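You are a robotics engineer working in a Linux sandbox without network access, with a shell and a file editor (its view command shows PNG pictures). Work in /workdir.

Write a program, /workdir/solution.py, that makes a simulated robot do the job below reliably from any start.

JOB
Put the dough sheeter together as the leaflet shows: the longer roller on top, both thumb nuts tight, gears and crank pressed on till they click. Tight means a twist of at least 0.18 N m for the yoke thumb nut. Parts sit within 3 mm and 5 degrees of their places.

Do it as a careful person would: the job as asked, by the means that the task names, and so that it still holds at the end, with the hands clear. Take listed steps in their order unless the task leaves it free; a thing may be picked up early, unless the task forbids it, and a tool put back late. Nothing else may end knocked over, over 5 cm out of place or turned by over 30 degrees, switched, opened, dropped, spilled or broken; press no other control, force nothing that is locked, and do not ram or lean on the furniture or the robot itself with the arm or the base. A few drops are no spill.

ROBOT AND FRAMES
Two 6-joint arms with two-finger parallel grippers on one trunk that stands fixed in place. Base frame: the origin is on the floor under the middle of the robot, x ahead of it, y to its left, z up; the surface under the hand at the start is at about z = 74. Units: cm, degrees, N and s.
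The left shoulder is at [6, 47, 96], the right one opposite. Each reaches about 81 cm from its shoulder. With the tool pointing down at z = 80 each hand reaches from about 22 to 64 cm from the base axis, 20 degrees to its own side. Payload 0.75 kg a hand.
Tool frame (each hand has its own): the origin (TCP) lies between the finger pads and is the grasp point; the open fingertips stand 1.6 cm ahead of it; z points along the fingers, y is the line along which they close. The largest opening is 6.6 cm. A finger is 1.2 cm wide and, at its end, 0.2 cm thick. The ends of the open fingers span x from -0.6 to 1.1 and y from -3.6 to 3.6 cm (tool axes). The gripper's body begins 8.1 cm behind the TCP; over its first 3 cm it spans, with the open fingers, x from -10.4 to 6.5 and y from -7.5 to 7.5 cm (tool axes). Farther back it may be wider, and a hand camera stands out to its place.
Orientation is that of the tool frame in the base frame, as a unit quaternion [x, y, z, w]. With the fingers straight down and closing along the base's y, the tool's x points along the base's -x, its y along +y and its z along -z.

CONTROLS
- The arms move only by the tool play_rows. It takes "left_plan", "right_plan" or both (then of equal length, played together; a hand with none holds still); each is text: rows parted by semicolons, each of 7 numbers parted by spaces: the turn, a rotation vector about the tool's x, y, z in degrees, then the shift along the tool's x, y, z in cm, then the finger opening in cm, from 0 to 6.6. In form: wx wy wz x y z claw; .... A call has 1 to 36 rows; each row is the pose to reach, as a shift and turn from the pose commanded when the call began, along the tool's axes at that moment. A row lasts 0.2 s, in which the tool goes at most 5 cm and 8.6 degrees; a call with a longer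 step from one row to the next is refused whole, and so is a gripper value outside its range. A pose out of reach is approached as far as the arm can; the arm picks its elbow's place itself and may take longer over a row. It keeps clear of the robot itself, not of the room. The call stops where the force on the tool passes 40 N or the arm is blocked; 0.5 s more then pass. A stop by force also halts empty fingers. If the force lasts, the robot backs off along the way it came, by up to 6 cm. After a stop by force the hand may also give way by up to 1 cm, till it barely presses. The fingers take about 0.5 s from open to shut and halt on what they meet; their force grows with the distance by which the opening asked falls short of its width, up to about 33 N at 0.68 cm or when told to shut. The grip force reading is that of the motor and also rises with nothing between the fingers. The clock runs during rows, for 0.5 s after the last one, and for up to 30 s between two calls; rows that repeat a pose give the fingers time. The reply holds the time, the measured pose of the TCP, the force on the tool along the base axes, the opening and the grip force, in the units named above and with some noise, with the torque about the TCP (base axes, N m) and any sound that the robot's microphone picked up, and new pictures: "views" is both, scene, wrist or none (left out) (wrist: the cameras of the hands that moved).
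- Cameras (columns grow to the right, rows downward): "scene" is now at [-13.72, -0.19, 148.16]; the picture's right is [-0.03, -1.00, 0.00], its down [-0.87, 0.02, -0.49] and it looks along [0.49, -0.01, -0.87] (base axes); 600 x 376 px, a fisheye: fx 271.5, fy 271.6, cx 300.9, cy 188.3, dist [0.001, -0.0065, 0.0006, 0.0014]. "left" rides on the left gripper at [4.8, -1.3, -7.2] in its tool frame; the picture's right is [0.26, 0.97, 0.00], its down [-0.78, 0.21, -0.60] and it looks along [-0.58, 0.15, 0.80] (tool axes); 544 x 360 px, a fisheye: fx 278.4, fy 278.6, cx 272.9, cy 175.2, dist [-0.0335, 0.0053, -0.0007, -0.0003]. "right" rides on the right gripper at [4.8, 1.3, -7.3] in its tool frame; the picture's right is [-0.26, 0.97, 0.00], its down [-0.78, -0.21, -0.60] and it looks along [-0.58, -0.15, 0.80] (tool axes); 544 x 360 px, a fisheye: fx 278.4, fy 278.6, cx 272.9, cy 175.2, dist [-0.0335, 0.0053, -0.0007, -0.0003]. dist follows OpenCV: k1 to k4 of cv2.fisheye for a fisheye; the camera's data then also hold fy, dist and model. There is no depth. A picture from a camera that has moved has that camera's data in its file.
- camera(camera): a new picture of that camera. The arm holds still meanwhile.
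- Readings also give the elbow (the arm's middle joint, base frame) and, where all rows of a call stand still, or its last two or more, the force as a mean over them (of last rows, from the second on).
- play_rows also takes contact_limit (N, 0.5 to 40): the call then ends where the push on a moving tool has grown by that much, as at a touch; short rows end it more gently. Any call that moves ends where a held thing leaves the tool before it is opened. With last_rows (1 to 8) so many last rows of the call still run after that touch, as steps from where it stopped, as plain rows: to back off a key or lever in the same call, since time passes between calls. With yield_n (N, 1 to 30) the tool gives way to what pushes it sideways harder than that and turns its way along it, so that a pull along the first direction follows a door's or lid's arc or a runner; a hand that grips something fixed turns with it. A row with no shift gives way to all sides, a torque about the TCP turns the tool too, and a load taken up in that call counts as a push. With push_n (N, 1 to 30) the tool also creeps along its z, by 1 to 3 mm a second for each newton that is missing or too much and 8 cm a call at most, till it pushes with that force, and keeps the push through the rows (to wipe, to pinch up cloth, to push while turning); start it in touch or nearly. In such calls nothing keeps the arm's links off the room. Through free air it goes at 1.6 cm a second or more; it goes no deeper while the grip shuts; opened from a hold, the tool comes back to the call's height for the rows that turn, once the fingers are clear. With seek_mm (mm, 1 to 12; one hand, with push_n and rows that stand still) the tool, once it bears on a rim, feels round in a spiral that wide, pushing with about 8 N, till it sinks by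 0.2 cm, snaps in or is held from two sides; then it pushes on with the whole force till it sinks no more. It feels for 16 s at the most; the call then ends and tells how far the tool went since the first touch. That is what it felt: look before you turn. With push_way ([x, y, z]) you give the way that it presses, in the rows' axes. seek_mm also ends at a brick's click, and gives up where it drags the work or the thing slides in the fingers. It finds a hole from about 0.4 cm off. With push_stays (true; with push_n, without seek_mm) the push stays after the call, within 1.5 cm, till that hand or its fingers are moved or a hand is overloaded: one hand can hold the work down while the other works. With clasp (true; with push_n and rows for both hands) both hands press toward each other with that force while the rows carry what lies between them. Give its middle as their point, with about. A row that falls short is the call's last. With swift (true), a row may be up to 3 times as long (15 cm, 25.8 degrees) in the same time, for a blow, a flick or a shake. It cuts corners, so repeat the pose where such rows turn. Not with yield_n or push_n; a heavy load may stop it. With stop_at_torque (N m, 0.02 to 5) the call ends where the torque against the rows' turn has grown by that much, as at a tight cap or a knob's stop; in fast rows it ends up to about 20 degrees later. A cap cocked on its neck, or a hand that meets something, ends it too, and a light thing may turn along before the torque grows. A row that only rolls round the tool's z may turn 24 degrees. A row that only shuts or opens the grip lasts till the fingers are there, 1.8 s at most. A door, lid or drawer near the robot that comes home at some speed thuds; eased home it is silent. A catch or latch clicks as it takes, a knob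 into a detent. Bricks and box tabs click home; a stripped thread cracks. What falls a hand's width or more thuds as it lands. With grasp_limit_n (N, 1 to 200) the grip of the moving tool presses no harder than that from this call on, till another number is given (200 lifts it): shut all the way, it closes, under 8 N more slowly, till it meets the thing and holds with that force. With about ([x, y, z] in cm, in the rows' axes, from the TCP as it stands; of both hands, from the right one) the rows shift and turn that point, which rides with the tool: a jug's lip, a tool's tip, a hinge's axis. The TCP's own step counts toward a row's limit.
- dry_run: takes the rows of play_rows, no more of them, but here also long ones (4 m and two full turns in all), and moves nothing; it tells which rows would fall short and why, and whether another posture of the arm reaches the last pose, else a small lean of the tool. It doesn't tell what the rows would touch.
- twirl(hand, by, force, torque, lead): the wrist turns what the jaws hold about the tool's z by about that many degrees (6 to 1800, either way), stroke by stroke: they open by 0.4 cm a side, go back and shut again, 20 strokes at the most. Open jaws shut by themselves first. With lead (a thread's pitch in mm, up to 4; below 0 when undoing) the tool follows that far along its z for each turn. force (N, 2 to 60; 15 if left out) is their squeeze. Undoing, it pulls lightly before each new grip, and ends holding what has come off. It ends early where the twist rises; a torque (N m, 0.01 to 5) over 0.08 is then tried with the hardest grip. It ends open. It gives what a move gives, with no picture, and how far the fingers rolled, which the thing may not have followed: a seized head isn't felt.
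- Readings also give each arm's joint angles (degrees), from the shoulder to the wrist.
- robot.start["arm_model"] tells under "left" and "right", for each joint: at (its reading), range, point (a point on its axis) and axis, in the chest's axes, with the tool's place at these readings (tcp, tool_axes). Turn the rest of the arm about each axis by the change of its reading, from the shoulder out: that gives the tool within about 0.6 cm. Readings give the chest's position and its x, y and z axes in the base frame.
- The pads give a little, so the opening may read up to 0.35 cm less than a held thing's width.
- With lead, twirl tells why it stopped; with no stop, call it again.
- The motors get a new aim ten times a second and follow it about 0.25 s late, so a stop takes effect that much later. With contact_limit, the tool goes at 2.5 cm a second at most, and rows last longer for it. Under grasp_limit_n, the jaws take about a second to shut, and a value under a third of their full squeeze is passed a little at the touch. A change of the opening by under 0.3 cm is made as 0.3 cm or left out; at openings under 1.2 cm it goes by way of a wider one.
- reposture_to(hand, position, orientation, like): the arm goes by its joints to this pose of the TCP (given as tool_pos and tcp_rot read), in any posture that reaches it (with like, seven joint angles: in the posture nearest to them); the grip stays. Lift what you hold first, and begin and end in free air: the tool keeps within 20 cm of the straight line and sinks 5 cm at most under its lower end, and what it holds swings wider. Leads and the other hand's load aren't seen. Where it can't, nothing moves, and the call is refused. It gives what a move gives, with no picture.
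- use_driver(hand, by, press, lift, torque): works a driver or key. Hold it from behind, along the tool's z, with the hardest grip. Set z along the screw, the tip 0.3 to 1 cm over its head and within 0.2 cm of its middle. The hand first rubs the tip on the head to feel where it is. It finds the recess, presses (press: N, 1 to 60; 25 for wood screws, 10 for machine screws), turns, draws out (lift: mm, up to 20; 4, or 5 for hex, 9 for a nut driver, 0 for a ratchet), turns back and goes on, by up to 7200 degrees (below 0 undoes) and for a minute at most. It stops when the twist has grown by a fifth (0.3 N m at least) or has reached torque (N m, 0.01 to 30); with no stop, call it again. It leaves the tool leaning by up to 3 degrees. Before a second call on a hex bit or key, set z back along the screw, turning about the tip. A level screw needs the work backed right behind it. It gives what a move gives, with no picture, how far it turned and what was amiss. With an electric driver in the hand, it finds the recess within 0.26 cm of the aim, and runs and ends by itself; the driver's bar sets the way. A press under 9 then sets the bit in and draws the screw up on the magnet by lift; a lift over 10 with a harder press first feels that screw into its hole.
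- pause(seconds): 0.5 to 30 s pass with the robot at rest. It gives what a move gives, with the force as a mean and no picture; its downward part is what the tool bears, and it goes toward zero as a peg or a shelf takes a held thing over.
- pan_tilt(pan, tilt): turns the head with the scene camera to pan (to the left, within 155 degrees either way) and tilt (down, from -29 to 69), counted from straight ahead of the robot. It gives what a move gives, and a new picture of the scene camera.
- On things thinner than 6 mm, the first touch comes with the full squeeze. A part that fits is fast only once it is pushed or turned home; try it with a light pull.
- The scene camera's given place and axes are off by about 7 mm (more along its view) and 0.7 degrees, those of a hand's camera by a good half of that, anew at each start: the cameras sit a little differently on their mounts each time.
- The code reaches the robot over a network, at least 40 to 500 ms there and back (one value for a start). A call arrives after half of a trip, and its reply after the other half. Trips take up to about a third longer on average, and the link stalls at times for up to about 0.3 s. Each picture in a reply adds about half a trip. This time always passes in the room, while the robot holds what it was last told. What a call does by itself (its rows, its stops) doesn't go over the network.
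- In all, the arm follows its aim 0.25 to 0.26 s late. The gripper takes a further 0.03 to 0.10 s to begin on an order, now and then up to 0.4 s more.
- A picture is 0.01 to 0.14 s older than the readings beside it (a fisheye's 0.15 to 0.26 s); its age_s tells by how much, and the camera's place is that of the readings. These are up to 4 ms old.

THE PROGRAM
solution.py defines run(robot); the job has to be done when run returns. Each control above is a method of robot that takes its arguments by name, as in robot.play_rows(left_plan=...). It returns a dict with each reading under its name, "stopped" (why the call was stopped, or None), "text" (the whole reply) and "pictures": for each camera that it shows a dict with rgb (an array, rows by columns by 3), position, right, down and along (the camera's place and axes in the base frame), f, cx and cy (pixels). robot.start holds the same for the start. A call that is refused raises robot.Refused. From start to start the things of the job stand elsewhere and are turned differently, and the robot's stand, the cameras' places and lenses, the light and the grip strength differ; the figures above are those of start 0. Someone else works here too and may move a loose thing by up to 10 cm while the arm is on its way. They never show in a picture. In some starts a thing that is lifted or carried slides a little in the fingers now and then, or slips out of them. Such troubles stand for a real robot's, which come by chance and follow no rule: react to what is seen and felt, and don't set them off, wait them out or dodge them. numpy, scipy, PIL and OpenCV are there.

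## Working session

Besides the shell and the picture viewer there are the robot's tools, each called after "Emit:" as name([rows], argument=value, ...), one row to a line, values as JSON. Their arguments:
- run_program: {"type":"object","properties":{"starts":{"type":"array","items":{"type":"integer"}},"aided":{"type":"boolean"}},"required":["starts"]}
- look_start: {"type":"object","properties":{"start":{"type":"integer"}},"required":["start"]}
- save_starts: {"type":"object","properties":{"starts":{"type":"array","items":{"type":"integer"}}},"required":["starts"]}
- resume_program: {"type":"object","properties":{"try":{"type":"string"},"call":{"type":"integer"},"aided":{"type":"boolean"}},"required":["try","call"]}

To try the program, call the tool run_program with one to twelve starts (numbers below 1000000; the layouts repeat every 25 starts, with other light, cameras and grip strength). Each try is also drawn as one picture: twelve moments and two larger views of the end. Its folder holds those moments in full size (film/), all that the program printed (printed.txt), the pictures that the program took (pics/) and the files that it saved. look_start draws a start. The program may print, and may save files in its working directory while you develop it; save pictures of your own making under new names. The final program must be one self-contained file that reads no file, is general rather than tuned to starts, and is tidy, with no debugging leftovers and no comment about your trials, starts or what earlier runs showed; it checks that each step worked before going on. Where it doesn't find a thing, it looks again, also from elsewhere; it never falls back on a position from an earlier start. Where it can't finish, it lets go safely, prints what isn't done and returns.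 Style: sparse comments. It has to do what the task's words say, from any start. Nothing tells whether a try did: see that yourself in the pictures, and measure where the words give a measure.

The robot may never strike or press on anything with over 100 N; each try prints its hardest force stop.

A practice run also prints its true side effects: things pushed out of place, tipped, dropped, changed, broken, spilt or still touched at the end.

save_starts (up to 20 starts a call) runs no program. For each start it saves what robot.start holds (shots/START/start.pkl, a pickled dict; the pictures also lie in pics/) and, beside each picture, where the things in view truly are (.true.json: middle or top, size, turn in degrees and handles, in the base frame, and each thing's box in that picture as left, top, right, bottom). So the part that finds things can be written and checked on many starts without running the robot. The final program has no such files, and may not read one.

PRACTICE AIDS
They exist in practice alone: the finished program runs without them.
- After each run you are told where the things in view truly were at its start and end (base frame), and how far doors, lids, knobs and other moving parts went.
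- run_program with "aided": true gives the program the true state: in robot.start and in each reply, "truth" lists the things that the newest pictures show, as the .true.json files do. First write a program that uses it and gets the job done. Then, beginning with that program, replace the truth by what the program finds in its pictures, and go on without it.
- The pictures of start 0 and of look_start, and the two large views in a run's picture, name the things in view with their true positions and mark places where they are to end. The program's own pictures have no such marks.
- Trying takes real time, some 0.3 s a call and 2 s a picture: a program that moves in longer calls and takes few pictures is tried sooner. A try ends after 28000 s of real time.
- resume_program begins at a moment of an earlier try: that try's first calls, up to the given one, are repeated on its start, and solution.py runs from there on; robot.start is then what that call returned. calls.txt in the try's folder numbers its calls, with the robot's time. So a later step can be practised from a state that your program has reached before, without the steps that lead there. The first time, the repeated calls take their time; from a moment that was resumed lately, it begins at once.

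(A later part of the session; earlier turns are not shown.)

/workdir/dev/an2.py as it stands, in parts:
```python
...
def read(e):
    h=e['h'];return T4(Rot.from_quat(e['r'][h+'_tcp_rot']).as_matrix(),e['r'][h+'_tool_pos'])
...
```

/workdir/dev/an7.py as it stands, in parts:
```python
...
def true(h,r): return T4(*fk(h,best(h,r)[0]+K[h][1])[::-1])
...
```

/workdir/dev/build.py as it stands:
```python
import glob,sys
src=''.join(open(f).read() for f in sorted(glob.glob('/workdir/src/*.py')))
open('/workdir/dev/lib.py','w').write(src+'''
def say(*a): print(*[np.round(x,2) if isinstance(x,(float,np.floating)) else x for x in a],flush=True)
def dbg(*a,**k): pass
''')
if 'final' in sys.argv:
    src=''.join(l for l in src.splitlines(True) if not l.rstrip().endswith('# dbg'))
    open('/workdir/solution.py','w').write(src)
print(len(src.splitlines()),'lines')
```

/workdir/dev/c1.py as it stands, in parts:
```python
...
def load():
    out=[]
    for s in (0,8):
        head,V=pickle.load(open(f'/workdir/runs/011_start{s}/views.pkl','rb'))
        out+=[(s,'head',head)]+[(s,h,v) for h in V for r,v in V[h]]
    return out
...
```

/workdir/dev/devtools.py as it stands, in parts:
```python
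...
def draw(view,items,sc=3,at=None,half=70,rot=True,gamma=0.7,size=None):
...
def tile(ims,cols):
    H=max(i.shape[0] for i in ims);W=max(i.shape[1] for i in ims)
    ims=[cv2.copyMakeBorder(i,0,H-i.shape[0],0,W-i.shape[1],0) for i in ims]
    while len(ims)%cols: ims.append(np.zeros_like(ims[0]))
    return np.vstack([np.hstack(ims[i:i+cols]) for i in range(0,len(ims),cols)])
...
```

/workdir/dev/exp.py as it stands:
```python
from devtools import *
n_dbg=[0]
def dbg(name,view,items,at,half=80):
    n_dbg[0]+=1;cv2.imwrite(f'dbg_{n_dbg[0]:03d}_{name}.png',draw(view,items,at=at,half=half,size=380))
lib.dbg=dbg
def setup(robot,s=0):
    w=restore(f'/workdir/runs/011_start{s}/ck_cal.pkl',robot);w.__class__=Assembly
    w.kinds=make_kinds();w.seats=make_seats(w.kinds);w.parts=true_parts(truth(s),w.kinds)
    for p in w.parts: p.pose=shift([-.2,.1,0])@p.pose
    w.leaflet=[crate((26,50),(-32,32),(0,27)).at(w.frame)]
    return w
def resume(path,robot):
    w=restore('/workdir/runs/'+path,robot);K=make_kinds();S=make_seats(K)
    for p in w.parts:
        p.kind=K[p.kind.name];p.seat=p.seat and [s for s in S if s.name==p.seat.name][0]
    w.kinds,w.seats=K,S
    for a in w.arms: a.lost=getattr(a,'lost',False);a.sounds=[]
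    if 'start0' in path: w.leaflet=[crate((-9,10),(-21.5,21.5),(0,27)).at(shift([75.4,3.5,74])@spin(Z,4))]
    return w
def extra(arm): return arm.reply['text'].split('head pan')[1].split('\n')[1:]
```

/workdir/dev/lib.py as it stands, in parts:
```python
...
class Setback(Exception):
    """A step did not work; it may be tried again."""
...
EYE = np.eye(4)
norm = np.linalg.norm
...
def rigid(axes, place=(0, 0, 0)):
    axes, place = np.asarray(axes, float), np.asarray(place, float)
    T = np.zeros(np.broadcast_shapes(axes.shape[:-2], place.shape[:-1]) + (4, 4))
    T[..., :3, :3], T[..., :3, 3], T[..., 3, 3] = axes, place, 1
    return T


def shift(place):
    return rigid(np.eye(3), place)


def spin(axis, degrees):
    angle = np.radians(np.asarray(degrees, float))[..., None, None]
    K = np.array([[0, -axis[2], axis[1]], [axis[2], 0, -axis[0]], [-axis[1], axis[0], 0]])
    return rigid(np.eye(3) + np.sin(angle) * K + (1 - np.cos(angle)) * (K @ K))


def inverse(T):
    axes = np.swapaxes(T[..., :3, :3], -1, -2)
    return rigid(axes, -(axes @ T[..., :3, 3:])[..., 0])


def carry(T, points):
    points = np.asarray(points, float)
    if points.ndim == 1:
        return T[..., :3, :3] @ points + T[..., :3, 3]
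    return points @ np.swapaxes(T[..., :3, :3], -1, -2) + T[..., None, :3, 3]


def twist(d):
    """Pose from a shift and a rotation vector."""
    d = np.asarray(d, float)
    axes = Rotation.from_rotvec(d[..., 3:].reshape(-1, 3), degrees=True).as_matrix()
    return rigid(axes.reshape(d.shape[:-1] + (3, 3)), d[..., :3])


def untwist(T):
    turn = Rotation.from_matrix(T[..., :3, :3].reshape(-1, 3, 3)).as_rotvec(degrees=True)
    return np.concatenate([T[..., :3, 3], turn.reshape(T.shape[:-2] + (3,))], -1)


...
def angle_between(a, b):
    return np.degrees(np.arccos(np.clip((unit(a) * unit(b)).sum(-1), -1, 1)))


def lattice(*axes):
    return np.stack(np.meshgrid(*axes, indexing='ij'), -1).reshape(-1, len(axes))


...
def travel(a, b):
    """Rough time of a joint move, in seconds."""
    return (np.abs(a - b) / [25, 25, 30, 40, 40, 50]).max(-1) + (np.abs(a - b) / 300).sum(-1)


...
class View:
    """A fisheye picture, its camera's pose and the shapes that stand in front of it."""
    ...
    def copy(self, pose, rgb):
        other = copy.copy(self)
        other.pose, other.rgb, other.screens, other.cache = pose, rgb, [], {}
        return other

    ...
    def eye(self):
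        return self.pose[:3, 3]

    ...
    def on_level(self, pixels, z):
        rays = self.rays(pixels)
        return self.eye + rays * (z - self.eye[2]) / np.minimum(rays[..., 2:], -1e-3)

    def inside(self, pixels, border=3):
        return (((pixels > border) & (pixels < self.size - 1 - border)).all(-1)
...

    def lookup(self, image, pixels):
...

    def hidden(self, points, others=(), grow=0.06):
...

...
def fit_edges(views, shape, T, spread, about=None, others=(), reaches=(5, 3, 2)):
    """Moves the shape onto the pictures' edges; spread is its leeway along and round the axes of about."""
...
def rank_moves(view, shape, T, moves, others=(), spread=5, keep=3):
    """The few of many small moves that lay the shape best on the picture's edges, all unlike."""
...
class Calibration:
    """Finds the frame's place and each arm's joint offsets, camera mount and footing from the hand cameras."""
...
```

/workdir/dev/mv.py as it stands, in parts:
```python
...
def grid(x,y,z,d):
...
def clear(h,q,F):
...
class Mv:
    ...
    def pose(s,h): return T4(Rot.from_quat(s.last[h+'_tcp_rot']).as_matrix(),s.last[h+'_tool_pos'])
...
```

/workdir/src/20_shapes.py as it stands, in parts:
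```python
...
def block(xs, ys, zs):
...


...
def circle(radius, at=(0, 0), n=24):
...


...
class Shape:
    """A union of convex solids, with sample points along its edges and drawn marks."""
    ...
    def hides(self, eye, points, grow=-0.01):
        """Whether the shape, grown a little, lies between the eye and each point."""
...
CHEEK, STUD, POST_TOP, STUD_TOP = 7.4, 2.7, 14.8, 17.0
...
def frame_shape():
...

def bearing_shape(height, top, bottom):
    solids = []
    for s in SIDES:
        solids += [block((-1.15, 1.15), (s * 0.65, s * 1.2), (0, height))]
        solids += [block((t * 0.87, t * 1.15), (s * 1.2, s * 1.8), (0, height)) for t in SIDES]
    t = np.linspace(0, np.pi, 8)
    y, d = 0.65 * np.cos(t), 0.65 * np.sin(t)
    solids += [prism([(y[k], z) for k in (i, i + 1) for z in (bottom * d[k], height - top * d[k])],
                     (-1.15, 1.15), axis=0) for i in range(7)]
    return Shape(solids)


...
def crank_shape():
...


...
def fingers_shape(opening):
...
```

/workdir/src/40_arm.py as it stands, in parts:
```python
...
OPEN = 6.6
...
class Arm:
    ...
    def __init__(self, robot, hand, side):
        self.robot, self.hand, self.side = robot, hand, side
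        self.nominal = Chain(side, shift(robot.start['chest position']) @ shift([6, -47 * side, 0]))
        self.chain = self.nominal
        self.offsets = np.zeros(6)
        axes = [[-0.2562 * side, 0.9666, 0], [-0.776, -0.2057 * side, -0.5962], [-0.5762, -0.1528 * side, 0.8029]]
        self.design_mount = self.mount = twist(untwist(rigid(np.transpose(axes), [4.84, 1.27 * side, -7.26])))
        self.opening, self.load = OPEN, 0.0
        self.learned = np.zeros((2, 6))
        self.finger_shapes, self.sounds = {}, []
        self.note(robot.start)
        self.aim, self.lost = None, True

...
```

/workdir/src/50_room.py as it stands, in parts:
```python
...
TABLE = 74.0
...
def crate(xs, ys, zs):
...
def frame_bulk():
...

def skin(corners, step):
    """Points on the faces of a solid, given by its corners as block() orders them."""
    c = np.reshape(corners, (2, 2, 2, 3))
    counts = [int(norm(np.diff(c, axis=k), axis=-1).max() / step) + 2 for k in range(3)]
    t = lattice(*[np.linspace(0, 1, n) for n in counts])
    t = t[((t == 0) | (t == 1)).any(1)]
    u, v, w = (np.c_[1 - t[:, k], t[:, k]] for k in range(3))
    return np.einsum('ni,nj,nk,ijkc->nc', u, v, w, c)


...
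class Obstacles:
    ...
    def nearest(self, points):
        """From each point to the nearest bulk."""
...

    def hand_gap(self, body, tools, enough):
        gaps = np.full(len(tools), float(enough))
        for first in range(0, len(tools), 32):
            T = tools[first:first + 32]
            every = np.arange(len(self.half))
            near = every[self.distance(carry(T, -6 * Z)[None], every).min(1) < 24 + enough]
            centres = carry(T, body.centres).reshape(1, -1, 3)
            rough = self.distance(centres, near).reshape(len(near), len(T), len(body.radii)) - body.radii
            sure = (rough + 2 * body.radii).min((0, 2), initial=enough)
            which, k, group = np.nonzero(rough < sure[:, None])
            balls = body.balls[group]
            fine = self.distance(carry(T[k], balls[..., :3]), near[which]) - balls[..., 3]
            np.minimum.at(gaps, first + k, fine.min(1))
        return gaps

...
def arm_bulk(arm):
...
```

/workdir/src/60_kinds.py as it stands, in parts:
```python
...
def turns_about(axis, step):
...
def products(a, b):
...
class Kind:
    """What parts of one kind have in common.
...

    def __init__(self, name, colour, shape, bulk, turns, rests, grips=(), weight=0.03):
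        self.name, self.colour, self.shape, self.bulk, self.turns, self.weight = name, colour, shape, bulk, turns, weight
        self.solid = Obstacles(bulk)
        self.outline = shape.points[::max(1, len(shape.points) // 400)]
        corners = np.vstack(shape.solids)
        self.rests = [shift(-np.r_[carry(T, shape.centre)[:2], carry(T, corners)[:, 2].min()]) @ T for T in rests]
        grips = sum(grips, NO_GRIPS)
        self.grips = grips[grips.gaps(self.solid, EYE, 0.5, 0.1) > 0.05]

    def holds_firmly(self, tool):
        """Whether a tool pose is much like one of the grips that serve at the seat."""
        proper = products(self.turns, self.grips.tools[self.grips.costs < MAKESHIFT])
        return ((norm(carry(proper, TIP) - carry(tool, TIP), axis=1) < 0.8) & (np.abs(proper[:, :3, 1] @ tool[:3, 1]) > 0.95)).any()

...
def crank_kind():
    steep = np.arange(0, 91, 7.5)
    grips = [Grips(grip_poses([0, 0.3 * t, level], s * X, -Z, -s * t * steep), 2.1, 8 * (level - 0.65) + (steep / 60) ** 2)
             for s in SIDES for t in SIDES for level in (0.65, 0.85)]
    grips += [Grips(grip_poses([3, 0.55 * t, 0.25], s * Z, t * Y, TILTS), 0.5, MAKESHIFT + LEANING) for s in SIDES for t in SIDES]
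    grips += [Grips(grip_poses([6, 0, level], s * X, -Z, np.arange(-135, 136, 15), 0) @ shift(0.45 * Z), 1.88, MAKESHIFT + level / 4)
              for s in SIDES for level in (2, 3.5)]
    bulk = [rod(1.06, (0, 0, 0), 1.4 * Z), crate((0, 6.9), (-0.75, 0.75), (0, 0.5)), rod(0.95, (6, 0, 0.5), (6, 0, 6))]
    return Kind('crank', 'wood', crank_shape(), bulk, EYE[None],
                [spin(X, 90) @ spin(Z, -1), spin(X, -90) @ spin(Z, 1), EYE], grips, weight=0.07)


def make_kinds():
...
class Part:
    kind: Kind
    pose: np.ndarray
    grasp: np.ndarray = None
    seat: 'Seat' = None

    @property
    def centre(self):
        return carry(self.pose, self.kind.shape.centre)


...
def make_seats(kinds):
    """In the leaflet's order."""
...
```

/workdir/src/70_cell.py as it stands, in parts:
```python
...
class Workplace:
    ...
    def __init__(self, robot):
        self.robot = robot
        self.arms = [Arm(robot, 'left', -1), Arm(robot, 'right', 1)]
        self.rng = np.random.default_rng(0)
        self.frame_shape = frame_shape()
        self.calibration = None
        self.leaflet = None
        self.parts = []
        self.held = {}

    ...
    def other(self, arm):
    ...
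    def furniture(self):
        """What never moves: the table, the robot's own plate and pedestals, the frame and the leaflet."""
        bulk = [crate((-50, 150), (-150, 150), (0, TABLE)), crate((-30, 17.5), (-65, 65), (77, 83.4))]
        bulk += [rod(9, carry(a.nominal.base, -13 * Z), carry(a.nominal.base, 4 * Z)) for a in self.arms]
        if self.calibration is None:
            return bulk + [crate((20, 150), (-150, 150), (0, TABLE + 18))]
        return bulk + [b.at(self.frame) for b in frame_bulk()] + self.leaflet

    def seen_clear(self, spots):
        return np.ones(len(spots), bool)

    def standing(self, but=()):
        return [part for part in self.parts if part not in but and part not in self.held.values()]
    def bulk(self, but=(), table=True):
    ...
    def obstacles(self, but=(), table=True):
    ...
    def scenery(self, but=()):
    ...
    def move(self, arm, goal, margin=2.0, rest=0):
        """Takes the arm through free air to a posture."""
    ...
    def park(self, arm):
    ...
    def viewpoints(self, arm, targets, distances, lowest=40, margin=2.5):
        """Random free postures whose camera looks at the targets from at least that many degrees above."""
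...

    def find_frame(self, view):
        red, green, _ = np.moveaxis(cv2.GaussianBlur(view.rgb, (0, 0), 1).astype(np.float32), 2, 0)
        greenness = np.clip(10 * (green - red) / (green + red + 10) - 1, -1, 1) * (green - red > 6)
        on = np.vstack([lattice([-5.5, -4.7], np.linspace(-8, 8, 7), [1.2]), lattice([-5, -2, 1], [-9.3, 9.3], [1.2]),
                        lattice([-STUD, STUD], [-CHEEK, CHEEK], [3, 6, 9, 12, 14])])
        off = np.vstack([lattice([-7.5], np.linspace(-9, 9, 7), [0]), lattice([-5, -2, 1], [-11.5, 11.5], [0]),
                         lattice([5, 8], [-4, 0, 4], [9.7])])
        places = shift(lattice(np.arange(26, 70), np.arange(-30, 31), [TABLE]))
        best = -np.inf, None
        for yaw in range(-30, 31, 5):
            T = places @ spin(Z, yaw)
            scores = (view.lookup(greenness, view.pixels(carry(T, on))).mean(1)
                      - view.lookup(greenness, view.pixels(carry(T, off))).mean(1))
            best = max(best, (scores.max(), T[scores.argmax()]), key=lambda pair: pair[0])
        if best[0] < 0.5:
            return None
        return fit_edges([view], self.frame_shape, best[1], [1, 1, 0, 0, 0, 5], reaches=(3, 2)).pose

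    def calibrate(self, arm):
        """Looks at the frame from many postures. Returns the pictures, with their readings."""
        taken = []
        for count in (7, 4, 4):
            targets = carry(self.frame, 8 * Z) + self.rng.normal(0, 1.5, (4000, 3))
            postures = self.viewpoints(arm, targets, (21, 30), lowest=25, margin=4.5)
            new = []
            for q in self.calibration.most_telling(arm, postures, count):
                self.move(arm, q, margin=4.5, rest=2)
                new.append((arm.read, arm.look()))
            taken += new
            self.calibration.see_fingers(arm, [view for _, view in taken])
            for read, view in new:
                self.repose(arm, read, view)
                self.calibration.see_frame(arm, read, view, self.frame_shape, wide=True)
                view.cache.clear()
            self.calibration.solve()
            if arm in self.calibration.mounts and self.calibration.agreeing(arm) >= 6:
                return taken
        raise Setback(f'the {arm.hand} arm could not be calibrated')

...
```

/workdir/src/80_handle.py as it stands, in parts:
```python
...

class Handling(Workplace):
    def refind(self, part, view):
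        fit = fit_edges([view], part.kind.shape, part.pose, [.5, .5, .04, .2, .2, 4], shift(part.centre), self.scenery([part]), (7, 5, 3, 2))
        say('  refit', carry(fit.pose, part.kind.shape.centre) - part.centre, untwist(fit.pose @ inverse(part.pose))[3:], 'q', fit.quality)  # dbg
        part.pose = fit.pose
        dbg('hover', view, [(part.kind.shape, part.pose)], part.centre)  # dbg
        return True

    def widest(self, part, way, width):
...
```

View /workdir/tmp/a.png

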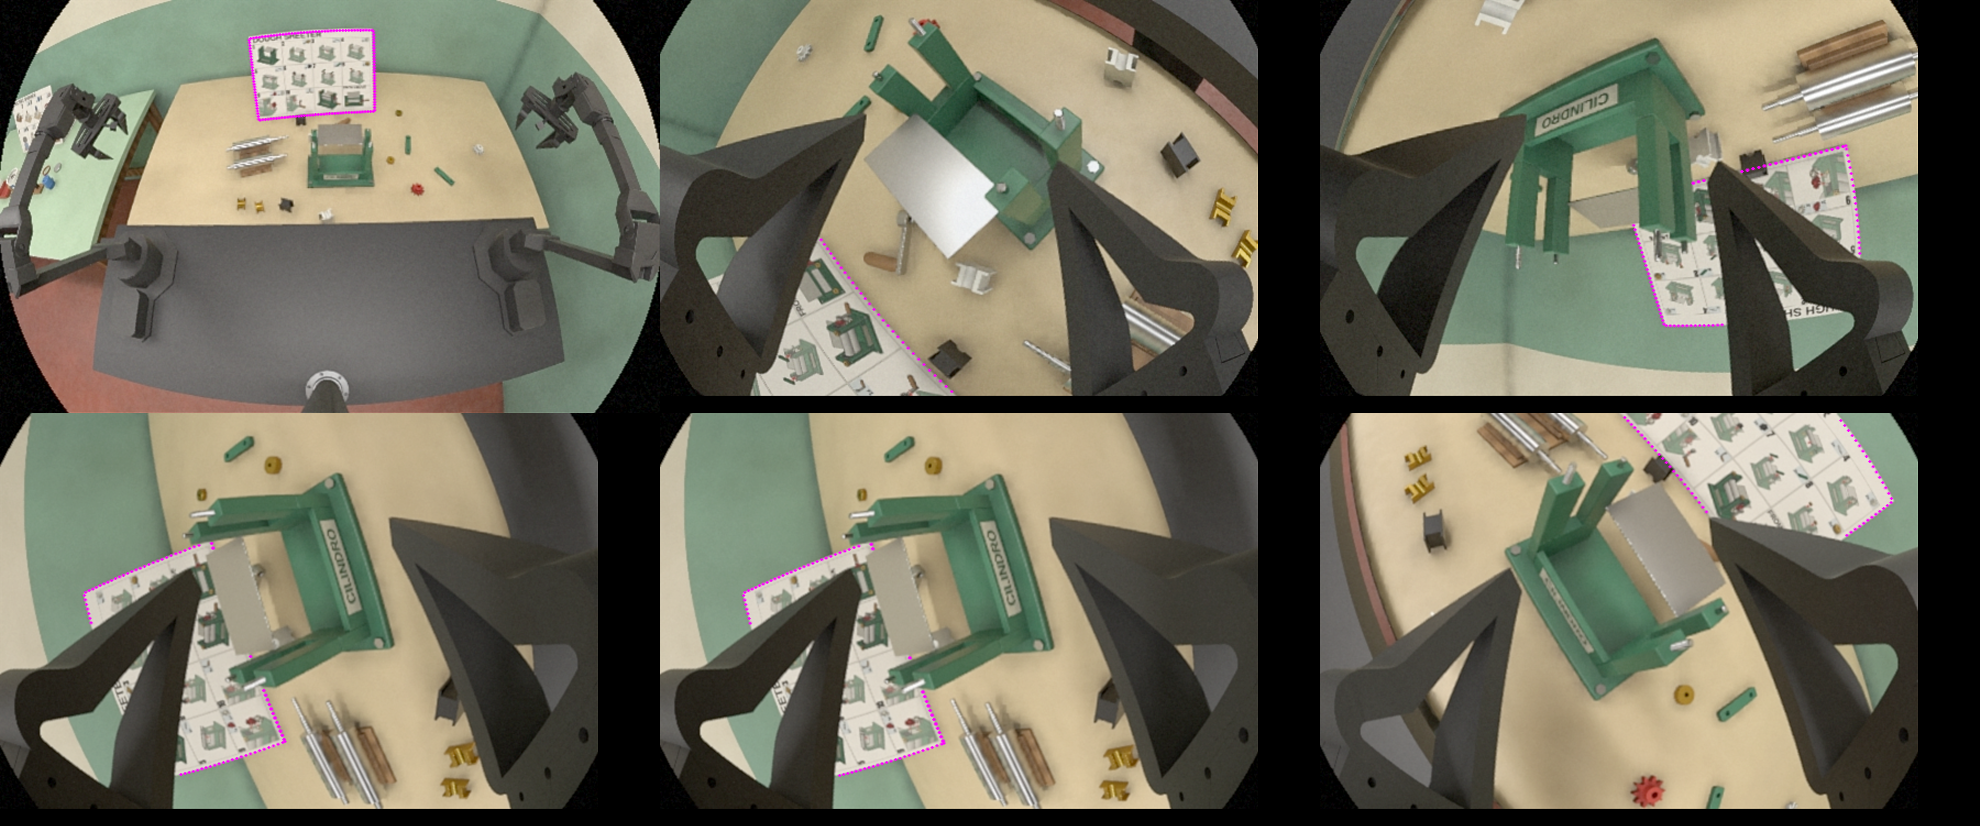

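```bash
cd /workdir; cat > src/65_spot.py <<'E'


# ---------------------------------------------------------------- finding parts in a picture

# Mean and spread of redness, blueness and lightness, as logarithms and against the table's colour.
COLOURS = {'table': ((0, 0, -0.1), (0.022, 0.032, 0.3)), 'brass': ((0.15, -0.7, -0.5), (0.07, 0.25, 0.35)),
           'white': ((-0.07, 0.19, -0.1), (0.035, 0.055, 0.33)), 'black': ((-0.08, 0.24, -1.4), (0.05, 0.1, 0.35)),
           'green': ((-0.55, 0, -0.55), (0.15, 0.08, 0.3)), 'red': ((0.9, 0.2, -1.2), (0.25, 0.12, 0.4)),
           'wood': ((0.15, -0.05, -0.6), (0.04, 0.06, 0.35))}
YAWS = turns_about(Z, 10)


def colour_shares(rgb, table):
    """How likely each pixel is of each colour; most of the pixels marked by table must show the table."""
    tone = np.log(cv2.GaussianBlur(rgb.astype(np.float32), (0, 0), 0.7) + 8)
    red, green, blue = np.moveaxis(tone - np.median(tone[table], 0), 2, 0)
    look = np.stack([red - 0.97 * green, blue - 1.1 * green, green], -1)
    odds = {name: (1 + (((look - np.float32(mean)) / np.float32(spread)) ** 2).sum(-1) / 6) ** -4.5 / float(np.prod(spread))
            for name, (mean, spread) in COLOURS.items()}
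    total = sum(odds.values())
    shares = {name: odd / total for name, odd in odds.items()}
    return shares | {'steel': shares['white'] + shares['black']}


def fatten(mask, pixels):
    return cv2.dilate(mask.astype(np.uint8), np.ones((2 * pixels + 1,) * 2, np.uint8)) > 0


def paint(size, outlines):
    mask = np.zeros(size[::-1], np.uint8)
    for pixels in outlines:
        cv2.fillConvexPoly(mask, cv2.convexHull((8 * pixels).astype(np.int32)), 1, cv2.LINE_8, 3)
    return mask


class Glance:
    """What a picture shows of the table top; free marks the pixels that nothing known accounts for."""

    def __init__(self, view, free, scenery):
        self.view, self.free, self.scenery = view, free.copy(), list(scenery)
        self.shares = colour_shares(view.rgb, free)

    def silhouette(self, solids, T):
        if angle_between(carry(T, solids[0].mean(0)) - self.view.eye, self.view.pose[:3, 2]) > 80:
            solids = []
        return paint(self.view.size, (self.view.pixels(carry(T, corners)) for corners in solids)) > 0

    def account_for(self, part):
        self.free &= ~fatten(self.silhouette(part.kind.shape.solids, part.pose), 3)
        self.scenery.append((part.kind.shape, part.pose))

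    def shown(self, points):
        pixels = self.view.pixels(points)
        return self.view.inside(pixels) & self.view.lookup(self.free, pixels)

    def scale(self, point):
        return self.view.focal[0] / norm(point - self.view.eye)

    def clarity(self, part):
        """Pixels per cm, less for a part that is cut off."""
        return self.scale(part.centre) * self.shown(carry(part.pose, part.kind.outline)).mean() ** 2

    def evidence(self, kind):
        return (self.shares[kind.colour] - self.shares['table'] * (0.3 if kind.colour == 'steel' else 1)) * self.free

    def agreement(self, part):
        """How far the part's colour fills its silhouette (-1 to 1), and the pixels that speak for it."""
        mask = self.silhouette(part.kind.painted, part.pose) & self.free
        total = self.evidence(part.kind)[mask].sum()
        return total / (mask.sum() + 1), total

    def blobs(self, colour):
        """The middles of the patches of a colour, the largest first."""
        mask = cv2.morphologyEx(((self.shares[colour] > 0.6) & self.free).astype(np.uint8), cv2.MORPH_OPEN, np.ones((3, 3)))
        _, labels, stats, middles = cv2.connectedComponentsWithStats(mask)
        for i in 1 + np.argsort(-stats[1:, cv2.CC_STAT_AREA]):
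            scale = self.scale(self.view.on_level(middles[i], TABLE))
            if scale > 5.5 and self.free[labels == i].sum() > (1.2 * scale) ** 2:
                yield middles[i]

    def match(self, kind, poses, reach):
        """Slides each pose over the table to where its silhouette covers most of its colour."""
        view, evidence = self.view, self.evidence(kind)
        middles = carry(poses, np.vstack(kind.painted).mean(0))
        reach = int(reach * self.scale(middles[0])) + 1
        outlines = [view.pixels(carry(poses, corners)) for corners in kind.painted]
        scores, moved = [], []
        for k, (T, middle) in enumerate(zip(poses, middles)):
            every = np.vstack([pixels[k] for pixels in outlines])
            corner, size = np.floor(every.min(0)), np.ptp(every, axis=0).astype(int) + 2
            window = cv2.warpAffine(evidence, np.c_[np.eye(2), reach - corner], size + 2 * reach, flags=cv2.INTER_NEAREST)
            template = paint(size, (pixels[k] - corner for pixels in outlines)).astype(np.float32)
            _, score, _, at = cv2.minMaxLoc(cv2.matchTemplate(window, template, cv2.TM_CCORR))
            scores.append(score)
            moved.append(shift(view.on_level(view.pixels(middle) + at - reach, middle[2]) - middle) @ T)
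        return np.array(scores), np.array(moved)

    def guesses(self, kind, pixel, level):
        """Unlike poses of a kind that would explain the patch at a pixel."""
        found = []
        for rest in kind.rests:
            poses = YAWS @ rest
            middles = carry(poses, np.vstack(kind.painted).mean(0))
            poses = shift(self.view.on_level(pixel, level + middles[0, 2]) - middles) @ poses
            scores, poses = self.match(kind, self.match(kind, poses, 0.6 * kind.shape.radius)[1], 0.4)
            peaks = (scores >= np.roll(scores, 1)) & (scores >= np.roll(scores, -1))
            found += zip(scores[peaks], poses[peaks])
        found.sort(key=lambda guess: -guess[0])
        unlike = []
        for score, T in found:
            if score > 0.7 * found[0][0] and len(unlike) < 8 and not any(kind.alike(T, other) for other in unlike):
                unlike.append(T)
        return unlike

    def refine(self, kind, T):
        about = shift(carry(T, kind.shape.centre))
        if kind.colour == 'steel':
            axes = about @ rigid(np.column_stack([T[:3, 2], np.cross(Z, T[:3, 2]), Z]))
            steps = lattice(np.arange(-3, 3.1, 0.25), np.arange(-2, 2.1, 0.2), [0], [0], [0], np.arange(-6, 6.1, 2))
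            starts = rank_moves(self.view, kind.shape, T, axes @ twist(steps) @ inverse(axes), self.scenery, keep=2)
        else:
            starts = [T]
        return max((fit_edges([self.view], kind.shape, T, [0.3, 0.3, 0.04, 0.2, 0.2, 6], about, self.scenery, (5, 3, 2))
                    for T in starts), key=lambda fit: fit.quality)

    def best(self, candidates):
        """The part that colour and edges bear out best, of some pairs of kind and pose; None if none will do."""
        judged = []
        for kind, T in candidates:
            fit = self.refine(kind, T)
            part = Part(kind, fit.pose)
            judged.append((part, fit.quality, *self.agreement(part)))
        most = max([1] + [total for *_, total in judged])

        def merit(entry):
            part, quality, _, total = entry
            return quality + total / most + 0.06 * part.kind.upright(part.pose)

        judged.sort(key=merit, reverse=True)
        self.judged = [(e[0], round(merit(e), 2), round(e[1], 2), round(float(e[2]), 2)) for e in judged]  # dbg
        for part, quality, agreement, _ in judged[:1]:
            part.clarity = self.clarity(part) * quality
            if quality > 0.42 and agreement > (0.15 if part.kind.colour == 'steel' else 0.4) and part.clarity > 2:
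                return part
E
python - <<'E'
def sub(f,a,b):
    s=open(f).read(); assert s.count(a)==1,(f,a,s.count(a)); open(f,'w').write(s.replace(a,b))
f='src/60_kinds.py'
sub(f,'''rests, grips=(), weight=0.03):
        self.name, self.colour, self.shape, self.bulk, self.turns, self.weight = name, colour, shape, bulk, turns, weight
''','''rests, grips=(), weight=0.03, painted=None):
        self.name, self.colour, self.shape, self.bulk, self.turns, self.weight = name, colour, shape, bulk, turns, weight
        self.painted = painted or shape.solids
''')
sub(f,'''    def holds_firmly(self, tool):''','''    def alike(self, a, b):
        d = untwist(inverse(a) @ b @ self.turns)
        return ((norm(d[:, :3], axis=1) < 1) & (norm(d[:, 3:], axis=1) < 21)).any()

    def upright(self, pose):
        return (pose @ self.turns)[:, 2, :3].dot(self.rests[0][2, :3]).max() > 0.95

    def holds_firmly(self, tool):''')
sub(f,'''    return Kind('crank', 'wood', crank_shape(), bulk, EYE[None],
                [spin(X, 90) @ spin(Z, -1), spin(X, -90) @ spin(Z, 1), EYE], grips, weight=0.07)''','''    shape = crank_shape()
    return Kind('crank', 'wood', shape, bulk, EYE[None], [spin(X, 90) @ spin(Z, -1), spin(X, -90) @ spin(Z, 1), EYE],
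                grips, weight=0.07, painted=shape.solids[2:])''')
sub(f,'''    seat: 'Seat' = None
''','''    seat: 'Seat' = None
    clarity: float = 0
''')
f='src/50_room.py'
sub(f,'''    def hand_gap(self''','''    def hides(self, eye, points, grow):
        """Whether the box round any bulk, grown a little, lies between the eye and each point."""
        start = carry(self.back, eye)[:, None]
        half = np.where(self.round[:, None], self.half[:, [0, 0, 2]], self.half)[:, None] + grow
        rate = 1 / (carry(self.back, points) - start + 1e-9)
        a, b = (-half - start) * rate, (half - start) * rate
        return (np.minimum(a, b).max(-1, initial=0) < np.maximum(a, b).min(-1, initial=1)).any(0)

    def hand_gap(self''')
sub(f,'''def skin(corners''','''def leaflet_bulk():
    return [crate((-0.4, 10), (-21.3, 21.3), (-0.5, 30)).at(BOARD)]


def skin(corners''')
f='src/20_shapes.py'
sub(f,'''def bearing_shape(''','''BOARD = shift(0.55 * Z) @ spin(Y, 29)


def leaflet_shape():
    return Shape([carry(BOARD, block((0, 0.1), (-21, 21), (0, 29.7)))], step=1)


def bearing_shape(''')
f='src/40_arm.py'
sub(f,'''        self.finger_shapes, self.sounds = {}, []
''','''        self.finger_shapes, self.sounds = {}, []
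        self.lens = View(robot.start['pictures'][hand])
''')
f='src/70_cell.py'
s=open(f).read()
a=s.index("    def find_frame(self");b=s.index("    def calibrate(self")
s=s[:a]+s[b:]
s=s.replace('''    def seen_clear(self, spots):
        return np.ones(len(spots), bool)

''','')
s=s.replace("for b in frame_bulk()] + self.leaflet","for b in frame_bulk()] + [b.at(self.leaflet) for b in leaflet_bulk()]")
s=s.replace('''        self.frame_shape = frame_shape()
''','''        self.frame_shape = frame_shape()
        self.kinds = make_kinds()
        self.seats = make_seats(self.kinds)
''')
open(f,'w').write(s)
E
cat > src/71_survey.py <<'E'


# ---------------------------------------------------------------- looking over the table

CELL = 1.5
CELLS = lattice(np.arange(19.5, 105, CELL), np.arange(-78, 78.1, CELL), [TABLE]).reshape(-1, 105, 3)


def best_place(view, image, places, on, off):
    """The one of many poses whose points on lie on high values of the image and whose points off on low ones."""
    scores = np.concatenate([view.lookup(image, view.pixels(carry(T, on))).mean(1)
                             - view.lookup(image, view.pixels(carry(T, off))).mean(1)
                             for T in np.array_split(places, len(places) // 2000 + 1)])
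    return places[scores.argmax()] if scores.max() > 0.3 else None


def table_places(xs, ys):
    return products(shift(lattice(xs, ys, [TABLE])), spin(Z, np.arange(-30, 31, 4)))


def find_frame(view, shares, shape):
    on = np.vstack([lattice([-5.5, -4.7], np.linspace(-8, 8, 7), [1.2]), lattice([-5, -2, 1], [-9.3, 9.3], [1.2]),
                    lattice([-STUD, STUD], [-CHEEK, CHEEK], [3, 6, 9, 12, 14])])
    off = np.vstack([lattice([-7.5], np.linspace(-9, 9, 7), [0]), lattice([-5, -2, 1], [-11.5, 11.5], [0]),
                     lattice([5, 8], [-4, 0, 4], [9.7])])
    T = best_place(view, shares['green'], table_places(np.arange(26, 70), np.arange(-30, 31)), on, off)
    return None if T is None else fit_edges([view], shape, T, [1, 1, 0, 0, 0, 5], reaches=(3, 2)).pose


def find_leaflet(view, shares):
    def border(grow):
        ys, zs = np.linspace(-21 - grow, 21 + grow, 12), np.linspace(-grow, 29.7 + grow, 9)
        return carry(BOARD, np.vstack([lattice([0], ys, zs[[0, -1]]), lattice([0], ys[[0, -1]], zs)]))

    T = best_place(view, cv2.GaussianBlur(shares['white'], (0, 0), 1.2), table_places(np.arange(45, 105), np.arange(-45, 46)),
                   np.vstack([border(-0.9), border(-3)]), border(1.8))
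    return None if T is None else fit_edges([view], leaflet_shape(), T, [1, 1, 0, 0, 0, 5], T, reaches=(3, 2)).pose


class Survey(Workplace):
    """Keeps the list of parts true. For each cell of the table, doubt tells how much a look at it is worth."""

    def __init__(self, robot):
        super().__init__(robot)
        self.top = self.doubt = None

    def head_view(self, pan=0, tilt=50):
        return View(self.robot.pan_tilt(pan=pan, tilt=tilt)['pictures']['scene'])

    def get_bearings(self, view):
        """Finds frame, leaflet and table top with the head's camera. Tells whether it has."""
        middle = (CELLS[..., 0] > 26) & (CELLS[..., 0] < 62) & (np.abs(CELLS[..., 1]) < 45)
        shares = colour_shares(view.rgb, paint(view.size, [view.pixels(CELLS[middle])]) > 0)
        frame, self.leaflet = find_frame(view, shares, self.frame_shape), find_leaflet(view, shares)
        if frame is None or self.leaflet is None:
            return False
        self.calibration = Calibration(self.arms, frame)
        plain = cv2.erode((view.lookup(shares['table'], view.pixels(CELLS)) > 0.5).astype(np.uint8), np.ones((3, 3)))
        labels = cv2.connectedComponents(plain)[1]
        cells = np.argwhere(labels == np.bincount(labels[middle & (plain > 0)]).argmax())[:, ::-1]
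        self.top = paint(plain.shape[::-1], [np.vstack([cells, cells[cells[:, 1] < 8] * [1, 0]])]) > 0
        self.doubt = self.top.astype(float)
        return True

    def cell_values(self, grid, points):
        i = np.round((points[:, :2] - CELLS[0, 0, :2]) / CELL).astype(int)
        within = np.clip(i, 0, np.array(grid.shape) - 1)
        return grid[tuple(within.T)] * (i == within).all(1)

    def seen_clear(self, spots):
        return self.cell_values(~fatten(~self.top | (self.suspicion() > 0.1), 3), spots)

    def loose(self, kind=None):
        return [part for part in self.standing() if not part.seat and kind in (None, part.kind)]

    def missing(self, kind):
        return max(1, sum(seat.kind is kind for seat in self.seats)) - sum(part.kind is kind for part in self.parts)

    def suspicion(self):
        """The doubt, but for the cells that known things stand on."""
        return self.doubt * (self.obstacles(table=False).nearest(CELLS + 0.3 * Z) > 0.6)

    def blinds(self, arm):
        """What hides the table from an arm's camera, or from the head's."""
        fixed = [b.at(part.pose) for part in self.parts if part.seat for b in part.kind.bulk]
        return Obstacles(self.furniture()[1:] + fixed + [b for other in self.arms if other is not arm for b in arm_bulk(other)])

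    def glance(self, view, arm=None):
        """Reads a picture of the table, and clears the cells that it shows bare."""
        pixels = lattice(np.arange(1.5, view.size[0], 4), np.arange(1.5, view.size[1], 4))
        points = view.on_level(pixels, TABLE)
        free = view.inside(pixels) & self.cell_values(self.top, points)
        held = [(part.kind.shape, holder.tool @ part.grasp) for holder, part in self.held.items()]
        free[free] = ~self.blinds(arm).hides(view.eye, points[free], 0.2 if arm else 1.2) & ~view.hidden(points[free], held, 0.1)
        if free.sum() < 100:
            return None
        free = np.kron(free.reshape(-1, view.size[1] // 4).T, np.ones((4, 4), bool))
        glance = Glance(view, ~fatten(~free, 1), self.scenery(self.loose()))
        plain = cv2.blur(glance.shares['table'], (3, 3)) > 0.6
        shown = glance.shown(CELLS) & (norm(CELLS - view.eye, axis=2) < (60 if arm else 200))
        odd = shown & view.lookup(fatten(~plain & glance.free, 3), view.pixels(CELLS))
        self.doubt[shown & ~odd] = 0
        self.doubt[odd & (norm(CELLS - view.eye, axis=2) < 35)] *= 0.5
        return glance

    def level_under(self, point):
        """Where things lie at a point: on the table, or on the roller rest."""
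        rests = [carry(inverse(rest.pose), point) for rest in self.loose(self.kinds['roller rest'])]
        return TABLE + 0.8 * any(abs(x) < 7 and abs(y) < 5 for x, y, _ in rests)

    def forget(self, part):
        """Strikes a part that is not where it was, and casts doubt on the table round there."""
        self.parts.remove(part)
        self.doubt = np.maximum(self.doubt, self.top * (0.15 + np.exp(-norm((CELLS - part.centre)[..., :2], axis=2) ** 2 / 250)))

    def enter(self, found):
        """Adds a part, in the place of a less clearly seen one that was taken for it or is one too many."""
        rivals = [part for part in self.loose() if part.kind.colour == found.kind.colour and norm(part.centre - found.centre) < 2.5]
        if not rivals and self.missing(found.kind) < 1:
            rivals = sorted(self.loose(found.kind), key=lambda part: part.clarity)[:1]
            if not rivals:
                return
        if all(rival.clarity < found.clarity for rival in rivals):
            self.parts = [part for part in self.parts if part not in rivals] + [found]

    def observe(self, view, arm, anew=None):
        """Checks the loose parts against a hand's picture, and looks for parts in what they leave unexplained."""
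        glance = self.glance(view, arm)
        if glance is None:
            return
        for part in sorted(self.loose(), key=lambda part: norm(part.centre - view.eye) + 9 * (part.kind.name == 'roller rest')):
            clarity = glance.clarity(part)
            if clarity > 4 and glance.agreement(part)[0] < -0.15:
                self.forget(part)
            elif part is anew or 0.5 * clarity > part.clarity:
                part.clarity *= 0.5 * (part is not anew)
            else:
                glance.account_for(part)
        for colour, names in (('wood', ['roller rest']), ('steel', ['lower roller', 'upper roller']), ('wood', ['crank']),
                              *[(colour, None) for colour in ('brass', 'white', 'black', 'green', 'red')]):
            kinds = [kind for name, kind in self.kinds.items() if (name in names if names else kind.colour == colour)]
            for pixel in itertools.islice(glance.blobs(colour), 6):
                level = TABLE if names == ['roller rest'] else self.level_under(view.on_level(pixel, TABLE + 2))
                found = glance.best([(kind, T) for kind in kinds for T in glance.guesses(kind, pixel, level)])
                spy(glance, colour, pixel, found)  # dbg
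                if found:
                    self.enter(found)
                    glance.account_for(found)
        view.cache.clear()

    def best_viewpoint(self):
        """The arm and posture whose camera would see most of the doubtful cells."""
        weights = self.suspicion().ravel() + 1e-4 * self.top.ravel()
        cells = CELLS.reshape(-1, 3)[self.rng.choice(len(weights), 3000, p=weights / weights.sum())] + Z
        choices = []
        for arm in self.arms:
            blinds, fingers = Obstacles(self.bulk(table=False)), fingers_shape(OPEN)
            for q in self.viewpoints(arm, cells, (17, 30), lowest=45)[:120]:
                tool = arm.chain.tool(q)
                view = arm.lens.copy(tool @ arm.mount, None)
                view.screens = [(fingers, tool)]
                away = norm(cells[:200] - view.eye, axis=1)
                near = view.inside(view.pixels(cells[:200]), 25) & (away < 38)
                seen = ~(blinds.hides(view.eye, cells[:200][near], 0.5) | view.hidden(cells[:200][near], grow=0.3))
                steep = (view.eye[2] - TABLE) / away[near]
                choices.append(((seen * steep * np.minimum(1, 26 / away[near])).sum() / (12 + travel(arm.q, q)), arm, q))
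        if not choices:
            raise Setback('there is no room to look round')
        return max(choices, key=lambda choice: choice[0])[1:]

    def look_for(self, kinds, looks):
        """Looks round until all parts of these kinds are found. Tells whether they are."""
        for k in range(looks):
            if not any(self.missing(kind) > 0 for kind in kinds):
                return True
            if k % 5 == 0:
                self.glance(self.head_view())
            arm, q = self.best_viewpoint()
            self.park(self.other(arm))
            arm.opening = OPEN
            self.move(arm, q, margin=2.5, rest=2)
            self.observe(arm.look(), arm)
        return not any(self.missing(kind) > 0 for kind in kinds)
E
sed -i 's/class Handling(Workplace)/class Handling(Survey)/' src/80_handle.py
sed -i 's/^def dbg(\*a,\*\*k): pass/def dbg(*a,**k): pass\ndef spy(*a,**k): pass/' dev/build.py
python dev/build.py; cd dev; cat > h1.py <<'E'
from exp import *
LY=pickle.load(open('/workdir/tmp/layouts.pkl','rb'))
class R: pass
ims=[]
for s in range(25):
    r=R();r.start=pickle.load(open(f'/workdir/shots/{s}/start.pkl','rb'));t=time.time()
    if s==0: w=Survey(r)
    v=View(r.start['pictures']['scene']);ok=w.get_bearings(v)
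    print(s,ok,ok and (untwist(inverse(LY[s][0])@w.frame)[[0,1,5]],untwist(inverse(w.frame)@w.leaflet)[[0,1,5]],CELLS[w.top].min(0)[:2],CELLS[w.top].max(0)[:2]),round(time.time()-t,1))
    if ok and s%3==0:
        im=draw(v,[(w.frame_shape,w.frame),(leaflet_shape(),w.leaflet)],sc=1,rot=False)
        for u in v.pixels(CELLS[w.top&fatten(~w.top,1)]): cv2.circle(im,tuple(u.astype(int)),1,(255,0,0),-1)
        ims.append(im[:260])
cv2.imwrite('../tmp/a.png',tile(ims,3))
E
python h1.py
```

```text
2184 lines
0 True (array([-0.08,  0.  ,  0.22]), array([26.18,  7.6 ,  4.38]), array([ 19.5, -72. ]), array([90. , 64.5])) 1.9
1 True (array([-0.08, -0.  ,  0.25]), array([45.56,  7.56,  8.39]), array([ 36. , -73.5]), array([103.5,  66. ])) 0.9
2 True (array([-0.06, -0.01, -0.11]), array([27.57,  9.59, -9.89]), array([ 19.5, -69. ]), array([ 88.5, -10.5])) 0.9
3 True (array([-0.03, -0.02,  0.35]), array([ 30.52,   6.27, -17.46]), array([ 31.5, -67.5]), array([103.5,  72. ])) 0.9
4 True (array([-0.03, -0.02,  0.13]), array([22.17, -5.56, -7.24]), array([ 19.5, -72. ]), array([103.5,  64.5])) 1.0
5 True (array([-0.05,  0.  ,  0.09]), array([27.51, -5.63,  7.84]), array([ 19.5, -78. ]), array([96., 57.])) 0.9
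6 True (array([-0.04, -0.01,  0.03]), array([27.88,  5.18, 11.78]), array([ 19.5, -55.5]), array([90., 78.])) 0.9
7 True (array([-0.03,  0.01,  0.07]), array([20.73,  3.77,  3.78]), array([ 19.5, -49.5]), array([88.5, 78. ])) 1.0
8 True (array([-0.08,  0.01,  0.01]), array([28.82, -0.85,  3.37]), array([ 19.5, -67.5]), array([96., 69.])) 1.0
9 True (array([-0.02, -0.  , -0.12]), array([25.54,  7.61,  5.18]), array([ 19.5, -69. ]), array([91.5, 13.5])) 0.9
10 True (array([-0.07,  0.01,  0.19]), array([26.59, -0.26,  3.28]), array([ 19.5, -61.5]), array([97.5, 75. ])) 0.9
11 True (array([-0.06, -0.01, -0.14]), array([27.6 ,  2.82, -8.46]), array([ 19.5, -63. ]), array([85.5, 75. ])) 0.9
12 True (array([-0.04, -0.02, -0.17]), array([21.52,  9.52,  6.06]), array([ 19.5, -70.5]), array([85.5, 64.5])) 0.9
13 True (array([-0.07,  0.01, -0.17]), array([26.8 ,  3.72, 15.2 ]), array([ 19.5, -64.5]), array([82.5, 69. ])) 0.9
14 True (array([-0.03, -0.04, -0.6 ]), array([27.39, -0.29, 13.93]), array([ 19.5, -63. ]), array([87., 72.])) 0.9
15 True (array([-0.05,  0.02, -0.04]), array([26.24,  2.72,  4.58]), array([ 19.5, -67.5]), array([73.5, 69. ])) 0.9
16 True (array([-0.06, -0.  , -0.13]), array([25.34,  4.01, -4.61]), array([ 19.5, -61.5]), array([94.5, 73.5])) 0.8
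17 True (array([-0.04, -0.  ,  0.05]), array([19.83, 10.37, -2.64]), array([ 19.5, -78. ]), array([88.5, 55.5])) 0.8
18 True (array([-0.04,  0.02, -0.32]), array([27.22,  0.67, -1.13]), array([ 19.5, -78. ]), array([100.5,  58.5])) 0.8
19 True (array([-0.01,  0.01, -0.23]), array([27.78, -4.76,  0.66]), array([ 19.5, -78. ]), array([88.5, 55.5])) 0.9
20 True (array([ 0.04, -0.02,  0.07]), array([26.82, -6.45,  0.38]), array([ 19.5, -66. ]), array([88.5,  6. ])) 0.8
21 True (array([-0.06,  0.  ,  0.15]), array([ 28.06,   7.65, -11.  ]), array([ 19.5, -78. ]), array([90. , 49.5])) 0.8
22 True (array([-0.  ,  0.  ,  0.08]), array([ 24.92, -13.58,   4.99]), array([ 19.5, -66. ]), array([87., 66.])) 0.8
23 True (array([ 0.01, -0.02,  0.38]), array([26.86, -7.04, -8.34]), array([ 19.5, -78. ]), array([93. , 52.5])) 0.9
24 True (array([ 0.03,  0.03, -0.05]), array([23.79, -6.99, -8.77]), array([ 19.5, -57. ]), array([87., 75.])) 0.9
```

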